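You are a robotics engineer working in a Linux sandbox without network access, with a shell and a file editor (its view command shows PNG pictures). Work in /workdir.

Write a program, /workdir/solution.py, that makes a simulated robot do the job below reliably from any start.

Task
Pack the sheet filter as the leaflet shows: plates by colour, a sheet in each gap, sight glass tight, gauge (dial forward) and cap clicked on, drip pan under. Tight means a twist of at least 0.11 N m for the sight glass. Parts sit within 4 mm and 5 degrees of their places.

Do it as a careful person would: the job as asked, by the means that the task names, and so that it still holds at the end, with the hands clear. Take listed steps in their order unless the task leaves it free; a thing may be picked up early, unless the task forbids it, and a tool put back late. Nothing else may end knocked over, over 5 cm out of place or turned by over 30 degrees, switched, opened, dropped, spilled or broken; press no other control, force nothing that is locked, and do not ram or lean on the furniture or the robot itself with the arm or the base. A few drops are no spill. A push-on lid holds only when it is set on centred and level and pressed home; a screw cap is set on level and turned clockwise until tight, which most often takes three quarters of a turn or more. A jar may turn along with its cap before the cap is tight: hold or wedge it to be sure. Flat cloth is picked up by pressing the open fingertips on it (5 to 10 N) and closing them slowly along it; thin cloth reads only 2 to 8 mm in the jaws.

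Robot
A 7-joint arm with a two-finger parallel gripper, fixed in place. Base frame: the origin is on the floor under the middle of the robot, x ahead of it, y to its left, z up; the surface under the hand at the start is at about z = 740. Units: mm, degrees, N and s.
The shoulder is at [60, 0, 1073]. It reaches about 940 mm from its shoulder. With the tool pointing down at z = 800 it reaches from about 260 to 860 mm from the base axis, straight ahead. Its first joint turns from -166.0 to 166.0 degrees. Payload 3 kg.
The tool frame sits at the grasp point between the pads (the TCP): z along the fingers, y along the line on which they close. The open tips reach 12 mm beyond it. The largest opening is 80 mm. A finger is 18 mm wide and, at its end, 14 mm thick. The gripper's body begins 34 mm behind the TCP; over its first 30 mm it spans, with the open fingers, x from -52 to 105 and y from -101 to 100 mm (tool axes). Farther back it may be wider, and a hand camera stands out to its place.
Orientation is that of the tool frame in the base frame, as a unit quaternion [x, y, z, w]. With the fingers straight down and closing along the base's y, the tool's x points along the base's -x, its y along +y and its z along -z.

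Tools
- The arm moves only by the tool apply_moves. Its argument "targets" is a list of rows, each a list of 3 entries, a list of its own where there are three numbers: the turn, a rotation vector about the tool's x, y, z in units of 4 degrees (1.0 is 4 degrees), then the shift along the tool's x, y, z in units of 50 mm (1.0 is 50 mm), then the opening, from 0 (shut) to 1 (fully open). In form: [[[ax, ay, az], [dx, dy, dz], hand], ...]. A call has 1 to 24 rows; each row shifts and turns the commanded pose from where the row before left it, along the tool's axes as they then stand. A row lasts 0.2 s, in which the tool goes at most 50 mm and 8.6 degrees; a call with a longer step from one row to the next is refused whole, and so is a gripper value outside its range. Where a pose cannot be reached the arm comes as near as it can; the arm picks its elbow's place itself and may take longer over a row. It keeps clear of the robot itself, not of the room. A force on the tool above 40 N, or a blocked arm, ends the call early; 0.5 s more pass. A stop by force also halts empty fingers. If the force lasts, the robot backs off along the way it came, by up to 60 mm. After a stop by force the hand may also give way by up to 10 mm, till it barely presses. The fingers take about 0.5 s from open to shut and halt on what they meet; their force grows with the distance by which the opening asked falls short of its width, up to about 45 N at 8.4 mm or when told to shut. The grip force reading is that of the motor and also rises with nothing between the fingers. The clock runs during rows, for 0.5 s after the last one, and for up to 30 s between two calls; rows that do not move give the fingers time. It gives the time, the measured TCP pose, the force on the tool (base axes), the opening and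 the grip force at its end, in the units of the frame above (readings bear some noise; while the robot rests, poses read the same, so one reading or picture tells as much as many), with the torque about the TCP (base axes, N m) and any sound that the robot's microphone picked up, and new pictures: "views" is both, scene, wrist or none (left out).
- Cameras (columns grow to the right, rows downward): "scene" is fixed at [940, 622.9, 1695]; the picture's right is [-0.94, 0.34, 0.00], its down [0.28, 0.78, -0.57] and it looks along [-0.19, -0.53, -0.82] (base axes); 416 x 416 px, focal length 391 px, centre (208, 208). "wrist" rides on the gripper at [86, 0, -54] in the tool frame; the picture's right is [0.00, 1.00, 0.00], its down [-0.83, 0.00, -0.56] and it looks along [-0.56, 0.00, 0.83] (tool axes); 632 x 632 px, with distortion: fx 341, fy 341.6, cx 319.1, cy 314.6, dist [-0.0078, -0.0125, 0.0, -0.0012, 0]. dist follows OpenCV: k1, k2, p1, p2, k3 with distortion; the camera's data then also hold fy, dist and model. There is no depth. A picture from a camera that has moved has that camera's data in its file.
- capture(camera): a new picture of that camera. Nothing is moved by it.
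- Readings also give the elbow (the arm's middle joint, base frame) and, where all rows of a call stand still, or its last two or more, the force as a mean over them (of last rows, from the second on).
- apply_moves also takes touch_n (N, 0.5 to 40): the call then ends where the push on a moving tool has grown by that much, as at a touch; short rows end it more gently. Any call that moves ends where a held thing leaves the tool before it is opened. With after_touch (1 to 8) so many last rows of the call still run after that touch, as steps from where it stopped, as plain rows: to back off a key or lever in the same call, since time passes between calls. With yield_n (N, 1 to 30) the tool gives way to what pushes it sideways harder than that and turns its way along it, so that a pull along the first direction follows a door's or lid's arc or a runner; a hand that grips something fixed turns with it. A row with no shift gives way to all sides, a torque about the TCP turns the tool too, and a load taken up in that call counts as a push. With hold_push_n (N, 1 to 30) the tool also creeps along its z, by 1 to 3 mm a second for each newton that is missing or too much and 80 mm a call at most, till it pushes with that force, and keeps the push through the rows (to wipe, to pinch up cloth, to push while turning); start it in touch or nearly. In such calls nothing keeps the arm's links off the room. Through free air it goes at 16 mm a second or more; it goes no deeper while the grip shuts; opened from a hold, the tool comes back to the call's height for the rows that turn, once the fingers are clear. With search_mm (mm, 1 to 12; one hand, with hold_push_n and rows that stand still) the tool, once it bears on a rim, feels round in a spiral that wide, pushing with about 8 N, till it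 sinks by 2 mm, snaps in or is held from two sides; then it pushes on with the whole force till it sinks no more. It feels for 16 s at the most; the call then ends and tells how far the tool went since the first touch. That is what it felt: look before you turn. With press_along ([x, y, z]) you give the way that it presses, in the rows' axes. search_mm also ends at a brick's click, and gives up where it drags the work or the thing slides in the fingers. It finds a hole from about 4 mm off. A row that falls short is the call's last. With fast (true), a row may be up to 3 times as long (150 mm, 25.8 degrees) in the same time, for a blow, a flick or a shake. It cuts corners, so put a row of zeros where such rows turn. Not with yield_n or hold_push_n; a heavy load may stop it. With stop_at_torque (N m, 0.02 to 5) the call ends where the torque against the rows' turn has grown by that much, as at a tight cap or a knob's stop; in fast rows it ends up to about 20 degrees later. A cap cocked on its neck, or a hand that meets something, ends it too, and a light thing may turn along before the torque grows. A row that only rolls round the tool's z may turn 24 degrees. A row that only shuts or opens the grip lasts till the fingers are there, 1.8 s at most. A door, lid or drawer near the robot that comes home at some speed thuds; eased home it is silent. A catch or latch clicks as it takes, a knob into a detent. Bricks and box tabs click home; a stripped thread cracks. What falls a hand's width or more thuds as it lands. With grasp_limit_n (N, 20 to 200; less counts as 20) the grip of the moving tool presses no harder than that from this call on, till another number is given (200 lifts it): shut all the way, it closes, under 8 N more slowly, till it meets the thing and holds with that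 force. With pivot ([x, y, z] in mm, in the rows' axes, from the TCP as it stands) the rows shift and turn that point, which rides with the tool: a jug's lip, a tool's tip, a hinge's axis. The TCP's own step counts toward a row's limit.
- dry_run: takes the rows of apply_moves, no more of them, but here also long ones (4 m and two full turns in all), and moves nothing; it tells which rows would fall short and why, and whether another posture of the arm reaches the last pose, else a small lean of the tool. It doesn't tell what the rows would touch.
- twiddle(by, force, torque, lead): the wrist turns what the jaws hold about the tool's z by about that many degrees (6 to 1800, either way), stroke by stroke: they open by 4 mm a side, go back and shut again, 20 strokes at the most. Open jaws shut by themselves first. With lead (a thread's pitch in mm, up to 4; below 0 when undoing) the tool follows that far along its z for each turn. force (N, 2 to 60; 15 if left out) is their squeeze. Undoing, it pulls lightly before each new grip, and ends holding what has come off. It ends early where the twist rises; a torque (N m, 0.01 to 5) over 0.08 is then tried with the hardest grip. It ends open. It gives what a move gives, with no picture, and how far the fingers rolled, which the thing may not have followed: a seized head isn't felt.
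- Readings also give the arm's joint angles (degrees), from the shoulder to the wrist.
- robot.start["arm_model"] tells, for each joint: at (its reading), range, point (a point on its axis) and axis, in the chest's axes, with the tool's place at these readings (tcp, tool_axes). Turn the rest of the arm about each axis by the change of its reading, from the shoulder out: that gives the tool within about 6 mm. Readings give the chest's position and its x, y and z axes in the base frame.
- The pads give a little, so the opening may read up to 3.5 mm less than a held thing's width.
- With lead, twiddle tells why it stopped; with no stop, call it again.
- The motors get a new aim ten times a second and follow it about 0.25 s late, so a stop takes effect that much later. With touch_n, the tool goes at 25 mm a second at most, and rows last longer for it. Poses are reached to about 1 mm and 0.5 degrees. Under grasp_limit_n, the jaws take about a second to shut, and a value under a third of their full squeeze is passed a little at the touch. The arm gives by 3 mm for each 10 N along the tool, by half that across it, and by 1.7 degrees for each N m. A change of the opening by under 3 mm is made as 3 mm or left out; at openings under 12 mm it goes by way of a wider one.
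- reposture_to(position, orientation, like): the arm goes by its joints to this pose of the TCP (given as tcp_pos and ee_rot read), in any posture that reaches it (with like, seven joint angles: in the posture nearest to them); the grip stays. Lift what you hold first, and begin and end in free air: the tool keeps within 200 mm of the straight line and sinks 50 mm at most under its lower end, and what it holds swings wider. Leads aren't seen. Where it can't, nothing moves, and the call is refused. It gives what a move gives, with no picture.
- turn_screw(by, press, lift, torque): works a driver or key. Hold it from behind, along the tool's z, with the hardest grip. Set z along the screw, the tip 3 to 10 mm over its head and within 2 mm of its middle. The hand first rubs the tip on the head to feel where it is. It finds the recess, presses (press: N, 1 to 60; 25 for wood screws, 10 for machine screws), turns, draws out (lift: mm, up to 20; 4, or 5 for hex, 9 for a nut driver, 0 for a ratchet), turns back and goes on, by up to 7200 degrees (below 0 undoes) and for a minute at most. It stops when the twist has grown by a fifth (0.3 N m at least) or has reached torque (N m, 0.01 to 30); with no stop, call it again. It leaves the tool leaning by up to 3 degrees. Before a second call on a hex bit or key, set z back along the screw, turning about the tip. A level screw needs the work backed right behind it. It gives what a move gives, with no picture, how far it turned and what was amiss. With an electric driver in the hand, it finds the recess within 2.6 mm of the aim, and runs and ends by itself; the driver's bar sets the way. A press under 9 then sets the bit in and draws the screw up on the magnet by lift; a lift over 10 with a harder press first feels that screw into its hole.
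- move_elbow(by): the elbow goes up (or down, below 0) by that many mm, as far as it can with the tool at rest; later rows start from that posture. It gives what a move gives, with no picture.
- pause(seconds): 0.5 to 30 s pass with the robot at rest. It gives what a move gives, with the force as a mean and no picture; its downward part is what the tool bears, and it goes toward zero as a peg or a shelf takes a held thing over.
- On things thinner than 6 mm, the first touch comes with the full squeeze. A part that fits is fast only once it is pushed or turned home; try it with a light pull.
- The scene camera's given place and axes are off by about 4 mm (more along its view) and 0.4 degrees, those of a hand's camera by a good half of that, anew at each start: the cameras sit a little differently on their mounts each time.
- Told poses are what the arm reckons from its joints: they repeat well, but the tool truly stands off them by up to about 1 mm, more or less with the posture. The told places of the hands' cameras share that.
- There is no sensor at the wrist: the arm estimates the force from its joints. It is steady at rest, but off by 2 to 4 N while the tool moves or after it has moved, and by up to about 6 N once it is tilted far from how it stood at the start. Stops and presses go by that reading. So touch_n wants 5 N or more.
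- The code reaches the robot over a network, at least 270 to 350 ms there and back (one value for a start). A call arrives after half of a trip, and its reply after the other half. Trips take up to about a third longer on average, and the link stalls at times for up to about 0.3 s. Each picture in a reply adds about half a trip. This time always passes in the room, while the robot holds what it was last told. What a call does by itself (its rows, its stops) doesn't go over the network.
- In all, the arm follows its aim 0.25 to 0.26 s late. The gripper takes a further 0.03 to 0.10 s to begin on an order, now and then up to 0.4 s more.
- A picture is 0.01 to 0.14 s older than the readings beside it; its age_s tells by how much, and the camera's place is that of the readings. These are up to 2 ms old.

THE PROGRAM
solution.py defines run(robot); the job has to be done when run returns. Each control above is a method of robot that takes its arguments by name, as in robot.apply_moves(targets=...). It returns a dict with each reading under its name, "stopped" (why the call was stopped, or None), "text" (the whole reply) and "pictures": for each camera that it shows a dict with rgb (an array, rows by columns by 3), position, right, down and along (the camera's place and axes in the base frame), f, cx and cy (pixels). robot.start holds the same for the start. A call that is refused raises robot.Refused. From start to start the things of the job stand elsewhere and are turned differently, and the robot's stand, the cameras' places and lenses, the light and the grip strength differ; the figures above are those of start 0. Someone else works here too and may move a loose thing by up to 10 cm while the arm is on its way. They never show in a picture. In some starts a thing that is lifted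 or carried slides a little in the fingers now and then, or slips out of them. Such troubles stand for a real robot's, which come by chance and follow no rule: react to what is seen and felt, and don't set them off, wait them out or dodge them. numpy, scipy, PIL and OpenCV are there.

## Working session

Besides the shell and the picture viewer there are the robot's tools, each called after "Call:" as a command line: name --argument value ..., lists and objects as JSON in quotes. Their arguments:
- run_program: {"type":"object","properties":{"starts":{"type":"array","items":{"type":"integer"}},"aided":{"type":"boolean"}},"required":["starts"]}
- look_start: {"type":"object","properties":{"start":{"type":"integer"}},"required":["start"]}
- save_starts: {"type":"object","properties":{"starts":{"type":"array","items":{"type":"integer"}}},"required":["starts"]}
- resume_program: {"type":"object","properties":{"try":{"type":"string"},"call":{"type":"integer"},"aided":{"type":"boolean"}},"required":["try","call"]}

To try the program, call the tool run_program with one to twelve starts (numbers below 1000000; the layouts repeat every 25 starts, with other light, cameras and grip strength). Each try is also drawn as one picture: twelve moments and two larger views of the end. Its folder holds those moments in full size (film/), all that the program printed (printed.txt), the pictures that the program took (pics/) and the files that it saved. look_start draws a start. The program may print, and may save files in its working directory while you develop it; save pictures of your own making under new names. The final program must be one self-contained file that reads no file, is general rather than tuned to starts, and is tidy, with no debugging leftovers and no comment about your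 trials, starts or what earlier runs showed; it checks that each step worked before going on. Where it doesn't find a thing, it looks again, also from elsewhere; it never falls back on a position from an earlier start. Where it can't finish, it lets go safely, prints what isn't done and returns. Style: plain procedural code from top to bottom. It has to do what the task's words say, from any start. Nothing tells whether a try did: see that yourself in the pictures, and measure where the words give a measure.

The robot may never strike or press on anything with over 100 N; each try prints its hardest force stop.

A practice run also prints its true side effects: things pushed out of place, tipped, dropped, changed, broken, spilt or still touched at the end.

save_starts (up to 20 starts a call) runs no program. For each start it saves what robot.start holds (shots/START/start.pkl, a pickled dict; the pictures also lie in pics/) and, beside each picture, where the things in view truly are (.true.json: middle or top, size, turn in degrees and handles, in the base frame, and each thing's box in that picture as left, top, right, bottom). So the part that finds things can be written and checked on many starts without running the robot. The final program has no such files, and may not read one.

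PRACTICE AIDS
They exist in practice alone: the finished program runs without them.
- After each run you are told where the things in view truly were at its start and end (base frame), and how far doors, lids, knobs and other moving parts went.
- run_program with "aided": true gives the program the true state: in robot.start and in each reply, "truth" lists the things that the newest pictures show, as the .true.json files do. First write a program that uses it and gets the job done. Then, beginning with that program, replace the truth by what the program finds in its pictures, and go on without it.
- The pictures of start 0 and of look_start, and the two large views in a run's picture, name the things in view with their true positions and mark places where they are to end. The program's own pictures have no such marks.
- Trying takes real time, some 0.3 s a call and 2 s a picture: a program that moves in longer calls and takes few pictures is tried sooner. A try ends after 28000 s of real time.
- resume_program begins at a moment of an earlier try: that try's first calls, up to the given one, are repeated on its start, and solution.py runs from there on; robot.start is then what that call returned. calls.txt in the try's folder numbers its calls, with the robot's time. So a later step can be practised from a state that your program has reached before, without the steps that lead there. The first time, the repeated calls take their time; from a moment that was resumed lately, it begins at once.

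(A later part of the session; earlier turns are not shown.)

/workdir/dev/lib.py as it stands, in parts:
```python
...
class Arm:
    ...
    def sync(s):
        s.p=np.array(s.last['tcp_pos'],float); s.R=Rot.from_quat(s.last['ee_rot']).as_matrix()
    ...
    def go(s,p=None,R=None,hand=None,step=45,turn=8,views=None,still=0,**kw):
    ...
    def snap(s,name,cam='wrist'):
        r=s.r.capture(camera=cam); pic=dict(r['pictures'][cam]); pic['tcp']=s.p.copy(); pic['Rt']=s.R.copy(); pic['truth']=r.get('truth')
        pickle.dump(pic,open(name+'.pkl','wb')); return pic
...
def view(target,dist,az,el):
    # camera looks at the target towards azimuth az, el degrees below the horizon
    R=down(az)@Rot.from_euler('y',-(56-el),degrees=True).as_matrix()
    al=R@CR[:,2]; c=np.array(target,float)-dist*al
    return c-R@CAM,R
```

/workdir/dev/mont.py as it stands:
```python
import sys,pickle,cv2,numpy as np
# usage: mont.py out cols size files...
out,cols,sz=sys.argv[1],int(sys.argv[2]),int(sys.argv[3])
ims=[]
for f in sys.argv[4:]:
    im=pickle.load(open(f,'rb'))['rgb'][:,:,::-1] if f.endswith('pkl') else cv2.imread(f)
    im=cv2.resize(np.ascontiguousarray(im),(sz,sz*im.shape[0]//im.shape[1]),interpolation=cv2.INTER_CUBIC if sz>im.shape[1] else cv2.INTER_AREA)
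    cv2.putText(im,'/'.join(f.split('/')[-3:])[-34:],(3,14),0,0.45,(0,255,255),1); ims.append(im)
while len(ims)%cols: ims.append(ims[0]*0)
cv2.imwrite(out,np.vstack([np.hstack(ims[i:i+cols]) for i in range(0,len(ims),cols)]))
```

```bash
cd /workdir; grep -v "^\[" runs/005_start2/printed.txt | awk 'NR%3==0' | head -12 | cut -c1-190; cd runs/005_start2; python3 ../../dev/mont.py ../../view/t.png 3 632 f0.pkl f1.pkl f2.pkl f3.pkl f4.pkl f5.pkl f6.pkl f7.pkl f8.pkl
```

```text
go [ 628.3   50.  1044.7] err [0.5 0.6 1. ] [0. 0. 0.] F [-3.0, -1.5, 0.2] w 80.0 q [32.6, 6.1, -28.3, 115.6, 3.4, 59.1, 2.7]
go [ 748.2   50.  1020. ] err [-16.8   0.9   3.5] [ 0.14 -4.62  0.08] F [-0.1, 0.8, 1.5] w 80.0 q [13.1, 56.6, -24.3, 38.1, 19.3, 116.3, -1.9]
go [ 512.5   50.  1020. ] err [-0.3  0.3  0.4] [ 0.06 -0.21 -0.22] F [-0.1, -0.2, -0.3] w 80.0 q [24.1, -21.4, -23.7, 158.7, -41.4, 12.6, 38.2]
go [ 673.  160. 1020.] err [-0.5 -0.1  0.8] [-0.11  0.    0.  ] F [0.6, 2.5, 1.2] w 80.0 q [41.1, 19.4, -29.4, 103.1, 10.7, 60.3, 7.8]
go [ 691.5  192.  1020. ] err [-0.5  0.2 -0.4] [ 0.1  -0.06 -0.1 ] F [-1.6, 0.8, 0.4] w 80.0 q [47.6, 26.1, -36.2, 96.0, 17.0, 63.4, 66.8]
go [ 710.   128.4 1020. ] err [ 1.2  1.  -0.7] [-0.    0.25  0.32] F [-1.8, 0.3, 1.8] w 80.0 q [31.2, 25.6, -31.8, 97.1, 46.3, 68.2, 71.0]
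go [ 673.  -60. 1020.] err [-0.   0.1 -1.5] [ 0.34 -0.11  0.11] F [-0.2, 0.9, 0.4] w 80.0 q [25.9, 17.0, -34.3, 107.4, 11.6, 58.8, -13.4]
go [ 691.5  -92.  1020. ] err [ 0.9 -0.6 -0.1] [ 0.36  0.07 -0.1 ] F [-0.1, -0.3, 1.1] w 80.0 q [15.9, 20.3, -27.3, 101.5, 10.8, 60.8, -75.1]
go [ 710.   -28.4 1020. ] err [ 0.  -0.  -0.2] [-0.15 -0.1   0.28] F [0.7, 0.5, -0.6] w 80.0 q [27.9, 24.0, -27.0, 98.9, -20.9, 62.4, -77.2]
go [ 710.     2.1 1020. ] err [0.1 0.1 1. ] [-0.13  0.07 -0.25] F [-1.4, 0.9, -0.1] w 80.0 q [19.0, 21.4, -20.3, 98.6, 3.6, 61.3, -91.5]
go [ 710.    97.9 1020. ] err [ 0.3 -8.8  0.8] [  0.26  -0.25 -16.04] F [0.4, 1.0, 0.2] w 80.0 q [-47.8, 92.9, 110.8, 93.5, -89.8, 107.1, -208.5]
go [ 750.1  280.  1020. ] err [-4.040e+01 -1.903e+02  1.000e-01] [   0.28    0.   -106.04] F [0.3, 0.7, 0.3] w 80.0 q [-47.7, 92.9, 110.8, 93.4, -89.8, 107.1, -208.5]
```

View /workdir/view/t.png

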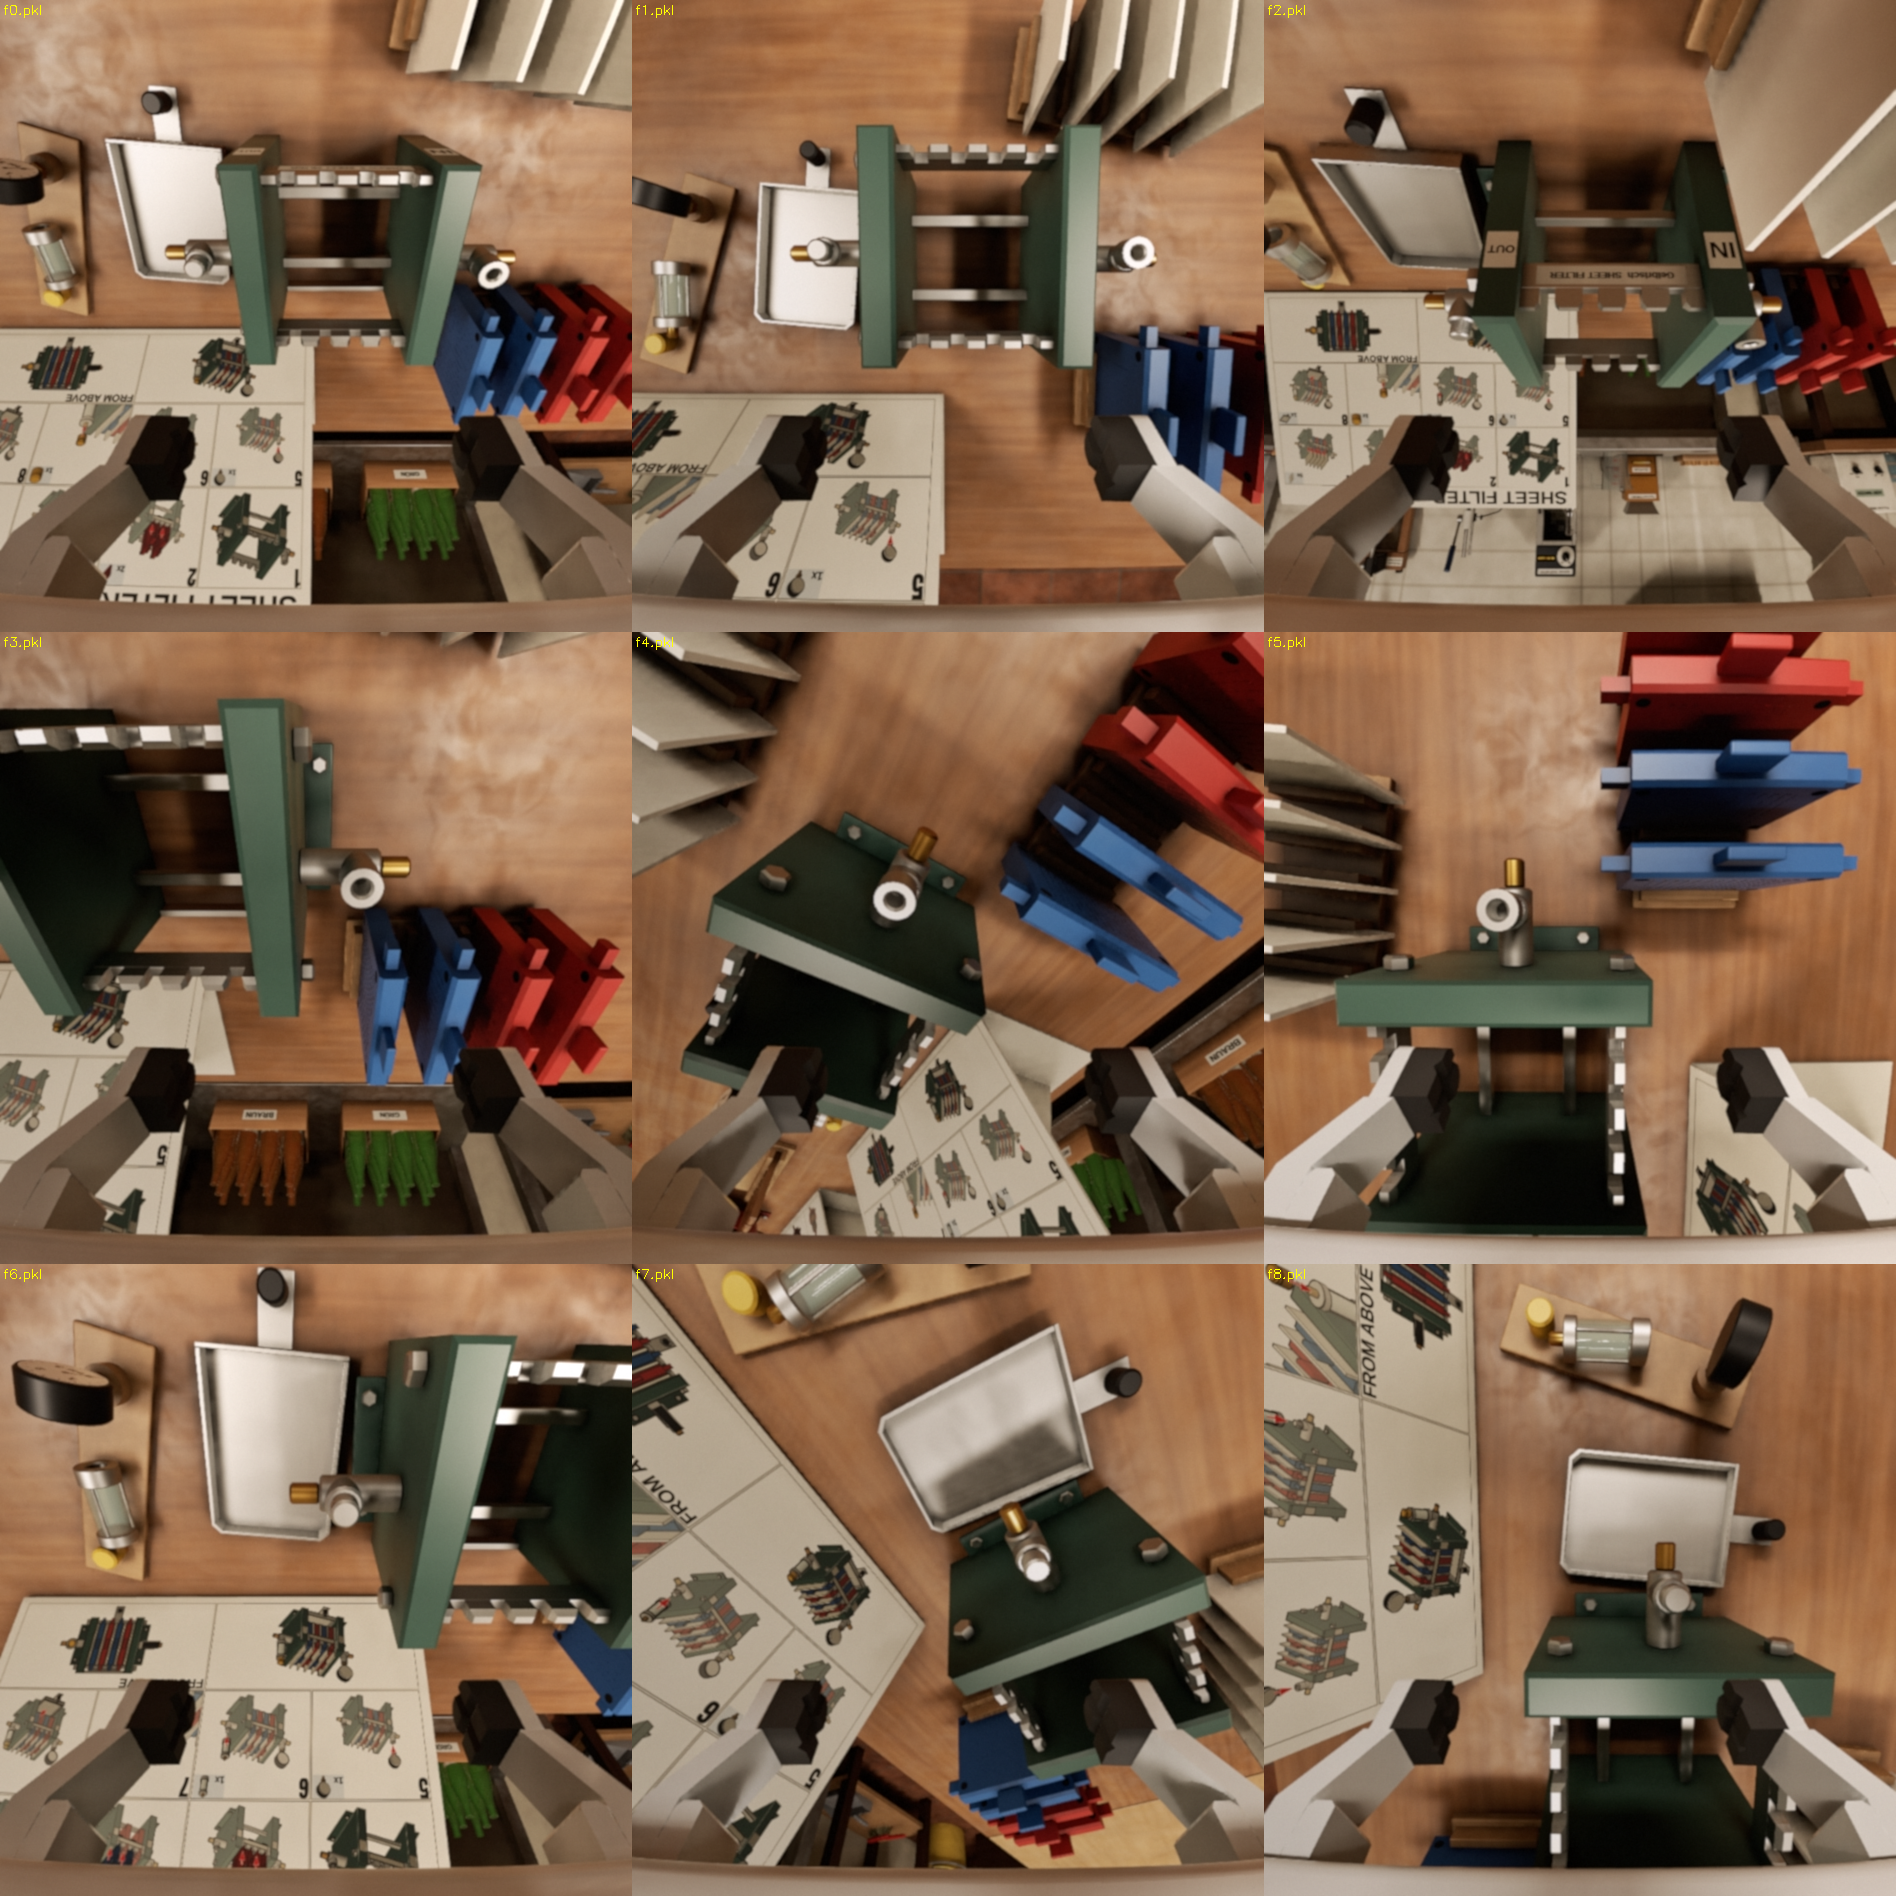

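```bash
cd /workdir; cat > dev/geo.py <<'EOF'
import numpy as np, pickle, cv2
def load(f): return pickle.load(open(f,'rb'))
def K(p): return np.array([[p['f'],0,p['cx']],[0,p.get('fy',p['f']),p['cy']],[0,0,1.]])
def axes(p):
    M=np.array([p['right'],p['down'],p['along']],float).T; U,_,V=np.linalg.svd(M); return U@V
def ray(p,uv):
    n=cv2.undistortPoints(np.array(uv,float).reshape(-1,1,2),K(p),np.array(p.get('dist',[0]*5),float)).reshape(-1,2)
    d=np.c_[n,np.ones(len(n))]@axes(p).T; return d/np.linalg.norm(d,axis=1)[:,None]
def proj(p,X):
    c=(np.array(X,float).reshape(-1,3)-p['position'])@axes(p)
    return cv2.projectPoints(c,np.zeros(3),np.zeros(3),K(p),np.array(p.get('dist',[0]*5),float))[0].reshape(-1,2)
def tri(*obs):
    A=np.zeros((3,3));b=np.zeros(3)
    for p,uv in obs:
        d=ray(p,uv)[0];M=np.eye(3)-np.outer(d,d);A+=M;b+=M@p['position']
    X=np.linalg.solve(A,b)
    return np.round(X,1),np.round([np.linalg.norm(proj(p,X)[0]-uv) for p,uv in obs],1)
def onz(p,uv,z):
    d=ray(p,uv); return np.round(p['position']+d*((z-p['position'][2])/d[:,2])[:,None],1)
def ortho(p,o,ex,ey,w,h,res):
    g=np.stack(np.meshgrid(np.arange(w)*res,np.arange(h)*res),-1)
    X=np.array(o,float)+g[...,:1]*np.array(ex,float)+g[...,1:]*np.array(ey,float)
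    m=proj(p,X).reshape(h,w,2).astype(np.float32)
    return cv2.remap(p['rgb'],m[...,0],m[...,1],cv2.INTER_CUBIC)[:,:,::-1].copy()
EOF
cd dev; python3 -c "
from geo import *
f=[load(f'../runs/005_start2/f{i}.pkl') for i in range(10)]
print({k:v for k,v in f[0].items() if k!='rgb'})
for a,b in zip([(221,166),(257,166),(248,364),(275,364),(441,166),(481,166),(406,364),(433,364)],[(225,126),(260,126),(230,367),(263,367),(433,126),(470,126),(428,367),(463,367)]): print(tri((f[0],a),(f[1],b)))
print('socket',tri((f[0],(493,273)),(f[1],(506,252)),(f[3],(362,256)),(f[4],(263,268)),(f[5],(234,277))))
print('stud',tri((f[0],(196,266)),(f[1],(188,248)),(f[6],(345,247)),(f[7],(406,305)),(f[8],(412,337))))
print('bar1',tri((f[0],(281,193)),(f[1],(281,221))),'bar2',tri((f[0],(284,263)),(f[1],(281,295))))
print('back',onz(f[0],(286,289),745))
print('tab',tri((f[3],(383,418)),(f[5],(495,225))))
"

```

```text
{'position': array([ 542.2,   49.2, 1099. ]), 'right': array([3.e-04, 1.e+00, 8.e-04]), 'down': array([ 8.272e-01, -7.000e-04,  5.618e-01]), 'along': array([ 5.618e-01,  4.000e-04, -8.272e-01]), 'f': 341.0, 'cx': 319.1, 'cy': 314.6, 'fy': 341.6, 'dist': array([-0.0078, -0.0125,  0.    , -0.0012,  0.    ]), 'model': 'radial', 'age_s': 0.026, 'tcp': array([ 628.2,   49.2, 1044.3]), 'Rt': array([[-1.,  0.,  0.],
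       [ 0.,  1.,  0.],
       [ 0.,  0., -1.]]), 'truth': None}
(array([583.1, -10.1, 881.3]), array([1.6, 1.5]))
(array([583.1,  12. , 881.3]), array([0.6, 0.6]))
(array([741.5, -11.6, 880.7]), array([0.1, 0.1]))
(array([741.5,  11.3, 880.8]), array([0.2, 0.2]))
(array([582.9, 123. , 881.4]), array([1.2, 1.1]))
(array([582.7, 147.2, 881.4]), array([1.3, 1.2]))
(array([741.5, 124.3, 881.1]), array([0.5, 0.6]))
(array([741.5, 147.9, 881.4]), array([1. , 1.3]))
socket (array([662.5, 181. , 868.2]), array([2.1, 1.6, 1.3, 2.2, 3.6]))
stud (array([658.6, -45.8, 861.4]), array([0.8, 1.2, 2.6, 0.7, 1.9]))
bar1 (array([625.1,  14.1, 779.9]), array([0.7, 0.6])) bar2 (array([695.5,  13. , 779. ]), array([0.3, 0.3]))
back [[745.7   9.9 745. ]]
tab (array([807.2, 209.1, 854.4]), array([0.8, 1.1]))
```

```bash
cd /workdir; cat >> dev/lib.py <<'EOF'

def rod(a,t):
    K=np.array([[0,-a[2],a[1]],[a[2],0,-a[0]],[-a[1],a[0],0]]); return np.eye(3)+np.sin(t)*K+(1-np.cos(t))*K@K
class Kin:
    def __init__(s,start):
        m=start['arm_model']; o=np.array(start['chest position']); s.at=np.array(m['at']); s.rng=np.array(m['range'])
        s.pt=np.array(m['point'])+o; s.ax=np.array(m['axis']); s.ax/=np.linalg.norm(s.ax,axis=1)[:,None]
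        s.tcp=np.array(m['tcp'])+o; s.R0=Rot.from_matrix(np.array(m['tool_axes']).T).as_matrix()
    def fk(s,q):
        R=np.eye(3);t=np.zeros(3);P=[];A=[]
        for i in range(7):
            P.append(R@s.pt[i]+t);A.append(R@s.ax[i])
            Ri=rod(s.ax[i],np.radians(q[i]-s.at[i])); t=t+R@(s.pt[i]-Ri@s.pt[i]); R=R@Ri
        return R@s.tcp+t,R@s.R0,np.array(P),np.array(A)
    def ik(s,p,R,q0,rest=None,it=80,m=4):
        q=np.array(q0,float)
        for k in range(it):
            pc,Rc,P,A=s.fk(q)
            e=np.r_[(p-pc)/300,Rot.from_matrix(R@Rc.T).as_rotvec()]
            J=np.vstack([np.cross(A,pc-P).T/300,A.T])
            Ji=J.T@np.linalg.inv(J@J.T+1e-3*np.eye(6))
            d=Ji@e
            if rest is not None and k<it-15: d+=(np.eye(7)-Ji@J)@np.radians(rest-q)*0.2*np.array([0.2,0.2,2,0.2,1,0.2,0.1])
            d*=min(1,0.3/np.abs(d).max())
            q=np.clip(q+np.degrees(d),s.rng[:,0]+m,s.rng[:,1]-m)
        return q,np.linalg.norm(e)*300
    def solve(s,p,R):
        best=None
        az=np.degrees(np.arctan2(p[1],p[0]-60))
        for q7 in (0,-160,90,-80):
            rest=np.array([az,10,0,110,0,60,q7]); q,e=s.ik(p,R,rest,rest)
            c=e*10+abs(q[2])+abs(q[4])*.3
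            if best is None or c<best[0]: best=(c,q,e)
        return best[1],best[2]
def jump(a,k,p,R):
    q,e=k.solve(np.array(p,float),R)
    if e>2: print('no ik',p,e); return False
    try: a.last=a.r.reposture_to(position=list(map(float,p)),orientation=list(Rot.from_matrix(R).as_quat()),like=list(q))
    except a.r.Refused as x: print('refused',x); return False
    a.sync(); print('jump',np.round(p),np.round(q),a.last['joint angles'],np.round(a.p-p,1),a.last['t'],a.last['stopped'],'fkerr',np.round(k.fk(a.last['joint angles'])[0]-a.p,1)); return True
EOF
cat > solution.py <<'EOF'
import sys,os
sys.path.insert(0,'/workdir/dev')
from lib import *
def run(robot):
    a=Arm(robot); k=Kin(robot.start)
    sc=robot.start['pictures']['scene']; c=sc['position']+sc['along']*330
    print(c,sc['along'])
    a.go([450,200,1250])
    al=sc['along']; az=np.degrees(np.arctan2(al[1],al[0]))
    # tool z along picture down
    for i,roll in enumerate([0,90,180,270]):
        z=sc['down']; x=np.cos(np.radians(roll))*sc['right']+np.sin(np.radians(roll))*al
        R=Rot.from_matrix(np.array([x,np.cross(z,x),z]).T).as_matrix()
        if jump(a,k,c+z*60,R):
            a.snap(f'h{i}','scene')
            if i==1:
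                a.go(hand=0.2,still=3); a.snap('h4','scene'); a.go(hand=1,still=3)
    print(a.last['text'])
    F=np.array([793,280,850.])
    for j,(t,d,az,el) in enumerate([([760,340,850],250,20,60),([760,340,850],260,-50,56),([500,260,850],250,0,70),([500,260,850],250,80,56),([619,-124,760],240,0,70),([600,-254,760],200,0,60),([600,-254,760],200,-70,60),([713,-286,770],200,0,60),([713,-286,770],200,-70,60),([713,-286,770],200,60,60)]):
        p,R=view(t,d,az,el)
        a.go([a.p[0],a.p[1],max(a.p[2],1020)])
        if jump(a,k,[p[0],p[1],max(p[2],1020)],R): a.go(p,R); a.snap(f'g{j}')
    a.go([a.p[0],a.p[1],1050])
EOF
```

```text
(no output)
```

Call:
run_program --starts '[9]'

```text
start 9: the program ran to its end; ended at 90 s after 53 calls; force stops 0; side effects: none; picture: runs/006_start9/film.png
truly, at the start (base frame, mm): inlet plate middle [733.0, 412.0, 813.0], turned -69.0 degrees; outlet plate middle [769.0, 319.0, 813.0], turned -69.0 degrees; inlet plate middle [751.0, 366.0, 813.0], turned -69.0 degrees; outlet plate middle [787.0, 272.0, 813.0], turned -69.0 degrees; filter sheet middle [501.0, 315.0, 810.0], turned -83.0 degrees; filter sheet middle [506.0, 277.0, 810.0], turned -83.0 degrees; filter sheet middle [510.0, 239.0, 810.0], turned -83.0 degrees; filter sheet middle [515.0, 202.0, 810.0], turned -83.0 degrees; filter sheet middle [519.0, 164.0, 810.0], turned -83.0 degrees; drip pan middle [619.0, -124.0, 755.0], turned 73.0 degrees; pressure gauge middle [594.0, -254.0, 752.0], turned -17.0 degrees; sight glass middle [713.0, -286.0, 776.0], turned -79.0 degrees; vent cap middle [736.0, -282.0, 757.0], turned -79.0 degrees; fittings board middle [659.0, -297.0, 752.0], turned -79.0 degrees; sheet holder middle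 [510.0, 239.0, 757.0], turned -83.0 degrees
truly, at the end (base frame, mm): inlet plate middle [733.0, 412.0, 813.0], turned -69.0 degrees; outlet plate middle [769.0, 319.0, 813.0], turned -69.0 degrees; inlet plate middle [751.0, 366.0, 813.0], turned -69.0 degrees; outlet plate middle [787.0, 272.0, 813.0], turned -69.0 degrees; filter sheet middle [501.0, 315.0, 810.0], turned -83.0 degrees; filter sheet middle [506.0, 277.0, 810.0], turned -83.0 degrees; filter sheet middle [510.0, 239.0, 810.0], turned -83.0 degrees; filter sheet middle [515.0, 202.0, 810.0], turned -83.0 degrees; filter sheet middle [519.0, 164.0, 810.0], turned -83.0 degrees; drip pan middle [619.0, -124.0, 755.0], turned 73.0 degrees; pressure gauge middle [594.0, -254.0, 752.0], turned -17.0 degrees; sight glass middle [713.0, -286.0, 776.0], turned -79.0 degrees; vent cap middle [736.0, -282.0, 757.0], turned -79.0 degrees; oak stave middle [698.0, -431.0, 800.0], turned -90.0 degrees; oak stave middle [618.0, -431.0, 800.0], turned -90.0 degrees; oak stave middle [698.0, -473.0, 800.0], turned -90.0 degrees
.4] [ 0.3 -1.4  0.5] 52.6 None fkerr [ 0.1 -0.   0.9]
go [ 607.3 -124.   912.3] err [-0.1  1.2 -0.3] [ 0.04 -0.11  0.34] F [-0.5, -1.2, -0.3] w 79.7 q [-12.1, 20.8, 0.3, 112.8, -3.5, 60.0, -10.1]
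go [ 607.2 -122.8 1020. ] err [-0.1  0.  -0.7] [ 0.   -0.11 -0.  ] F [-0.4, -0.9, -0.6] w 79.7 q [-12.0, 12.7, 0.3, 107.6, -3.0, 73.3, -10.9]
jump [ 582. -254. 1020.] [-27.  10.   2. 112.  -2.  61. -24.] [-26.6, 10.3, 1.1, 112.3, -2.0, 60.8, -24.5] [ 0.1 -0.2 -0.4] 57.7 None fkerr [ 0.3 -0.3  0.5]
go [ 582.1 -254.   873.3] err [-0.4 -0.5  0.1] [ 0.11  0.13 -0.  ] F [-1.6, -0.8, 1.8] w 79.7 q [-26.1, 23.1, 0.4, 117.8, -2.7, 42.9, -23.7]
go [ 581.7 -254.5 1020. ] err [-0.4  0.8  0.3] [ 0.   -0.11 -0.  ] F [-1.3, 0.0, -0.3] w 79.7 q [-25.7, 10.2, 0.2, 112.4, -1.9, 61.1, -24.6]
jump [ 594. -237. 1020.] [-28.  11.   3. 112.   3.  60.  44.] [-25.0, 10.5, 0.4, 112.2, 3.2, 60.1, 43.9] [0.1 0.1 0. ] 64.4 None fkerr [ 0.4  0.7 -0.1]
go [ 593.9 -237.1  873.3] err [ 0.2  0.  -0.1] [ 0.05 -0.12 -0.12] F [-1.1, -0.9, -0.1] w 79.7 q [-26.5, 23.3, 2.1, 117.8, 3.1, 41.8, 43.1]
go [ 594.1 -237.1 1020. ] err [-1.1  0.5  0.3] [-0.16 -0.03  0.  ] F [-0.6, -0.7, -0.2] w 79.7 q [-25.9, 10.2, 1.3, 112.5, 3.0, 60.0, 43.9]
jump [ 695. -286. 1020.] [-26.  31.   3.  81.  -3.  72. -22.] [-27.1, 31.6, 4.2, 80.3, -4.0, 72.1, -21.9] [ 0.3 -0.2  0.5] 71.0 None fkerr [-0.8 -0.7  0. ]
go [ 695.1 -286.   883.3] err [ 0.  -0.3  0.6] [-0.23  0.01 -0.11] F [-1.3, -0.5, 0.1] w 79.7 q [-26.5, 40.0, 3.3, 87.2, -4.7, 56.5, -21.1]
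go [ 695.1 -286.3 1020. ] err [-0.5 -0.2 -1.3] [0. 0. 0.] F [-0.5, -0.6, -1.3] w 79.7 q [-26.4, 31.3, 3.4, 81.0, -3.7, 71.3, -22.1]
jump [ 707. -269. 1020.] [-28.  32.   7.  81.  -1.  71.  48.] [-29.0, 31.7, 7.5, 80.7, -1.0, 70.4, 47.8] [ 0.  -0.1  0. ] 77.7 None fkerr [0.2 0.6 0.1]
go [ 706.9 -269.1  883.3] err [-0.4  0.1  0.7] [ 0.12 -0.03  0.14] F [-0.5, -0.9, 0.3] w 79.7 q [-28.0, 40.3, 6.0, 87.1, -1.1, 55.6, 47.2]
go [ 706.5 -269.  1020. ] err [-0.6  0.5 -1. ] [-0.03  0.16  0.01] F [-0.8, -1.3, -2.2] w 79.7 q [-27.6, 31.6, 5.6, 80.8, 0.0, 70.6, 47.2]
jump [ 704. -302. 1020.] [-24.  32.  -1.  80.  -4.  68. -83.] [-24.9, 32.1, 1.0, 80.2, -4.8, 68.0, -82.4] [ 0.4 -0.2  0.1] 85.8 None fkerr [0.1 0.  0.5]
go [ 704.  -301.5  883.3] err [-0.4 -0.3  0.7] [-0.02 -0.3   0.17] F [-1.1, -1.1, 0.9] w 79.7 q [-24.9, 40.7, 0.7, 86.7, -5.5, 53.0, -81.1]
go [ 703.6 -301.8 1050. ] err [ 1.3  0.5 -0.8] [ 0.17  0.36 -0.53] F [-0.1, -1.7, 0.1] w 79.7 q [-25.0, 31.3, 1.2, 77.2, -4.7, 72.1, -82.1]
```

```bash
cd /workdir; grep -v "^go" runs/006_start9/printed.txt | head -22 | cut -c1-200; cd runs/006_start9; ls *.pkl; python3 ../../dev/mont.py ../../view/t.png 3 520 h*.pkl; python3 ../../dev/mont.py ../../view/u.png 3 632 g0.pkl g1.pkl g3.pkl g4.pkl g5.pkl g6.pkl g7.pkl g8.pkl g9.pkl
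```

```text
[ 229.746  450.983 1230.82 ] [ 0.6362 -0.5549 -0.536 ]
jump [ 206.  472. 1180.] [ 65. -17.  -2. 126.  34.  67.   1.] [65.3, -17.4, -2.5, 126.1, 33.9, 66.8, 1.4] [ 0.2 -0.  -0.1] 5.1 None fkerr [0.  0.3 0.8]
jump [ 206.  472. 1180.] [ 66. -18.  -3. 126.  34.  67. -88.] [65.1, -17.5, -2.2, 126.2, 33.6, 66.6, -88.3] [-0.3 -0.   0. ] 8.8 None fkerr [0.5 0.1 0.4]
jump [ 206.  472. 1180.] [  75.  -18.  -11.  127.   31.   65. -176.] [73.7, -17.9, -9.7, 126.6, 31.2, 65.1, -176.6] [-0.3  0.1 -0.2] 17.5 None fkerr [0.1 0.2 0.4]
jump [ 206.  472. 1180.] [ 64. -17.  -1. 126.  34.  67.  91.] [59.4, -17.6, 2.8, 126.3, 35.5, 67.2, 90.3] [-0.2  0.1  0.1] 25.4 None fkerr [ 0.2 -0.1 -0.1]
t: 25.4
tcp_pos: [205.3, 472.2, 1180.3]
ee_rot: [0.337, 0.899, 0.1, -0.262]
ft_force: [1.1, -1.5, -2.5]
wrist_torque: [0.17, 0.33, -0.18]
grip_width: 79.7
grasp_force: 0.0
joint angles: [59.4, -17.6, 2.8, 126.3, 35.5, 67.2, 90.3]
elbow: [48.1, -12.1, 1399.1]
chest position: [-0.0, 0.1, 1073.1]
chest axes: [[1.0, 0.0, 0.0], [0.0, 1.0, 0.0], [0.0, 0.0, 1.0]]
jump [ 720.  325. 1020.] [27. 41. -1. 65.  1. 78.  6.] [26.1, 41.2, 0.1, 64.4, 0.4, 78.4, 6.2] [ 0.1 -0.4 -0.4] 30.4 None fkerr [-0.2  0.8  0.5]
jump [ 722.  385. 1020.] [30. 46.  1. 57. -1. 77. 81.] [30.2, 46.3, 0.0, 56.5, 0.0, 77.2, 80.5] [-0.1  0.1 -0.1] 35.9 None fkerr [ 0.4 -0.1  0.3]
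jump [ 485.  260. 1020.] [ 29.   2.  -0. 122.   7.  68.  26.] [26.0, 1.5, 3.2, 122.5, 7.0, 68.4, 25.8] [-0.7 -0.3  0.2] 41.9 None fkerr [0.4 0.1 0.3]
jump [ 491.  207. 1020.] [ 24.  -8.   2. 136.   0.  52. -55.] [25.1, -8.3, 0.5, 136.2, 0.2, 52.0, -54.5] [ 0.4 -0.5 -0.7] 47.6 None fkerr [-0.1  0.2  0.8]
jump [ 607. -124. 1020.] [-13.  13.   1. 107.  -3.  74. -11.] [-12.5, 13.0, 0.5, 106.8, -2.9, 74.0, -10.4] [ 0.3 -1.4  0.5] 52.6 None fkerr [ 0.1 -0.   0.9]
jump [ 582. -254. 1020.] [-27.  10.   2. 112.  -2.  61. -24.] [-26.6, 10.3, 1.1, 112.3, -2.0, 60.8, -24.5] [ 0.1 -0.2 -0.4] 57.7 None fkerr [ 0.3 -0.3  0.5]
g0.pkl
g1.pkl
g2.pkl
g3.pkl
g4.pkl
g5.pkl
g6.pkl
g7.pkl
g8.pkl
g9.pkl
h0.pkl
h1.pkl
h2.pkl
h3.pkl
h4.pkl
```

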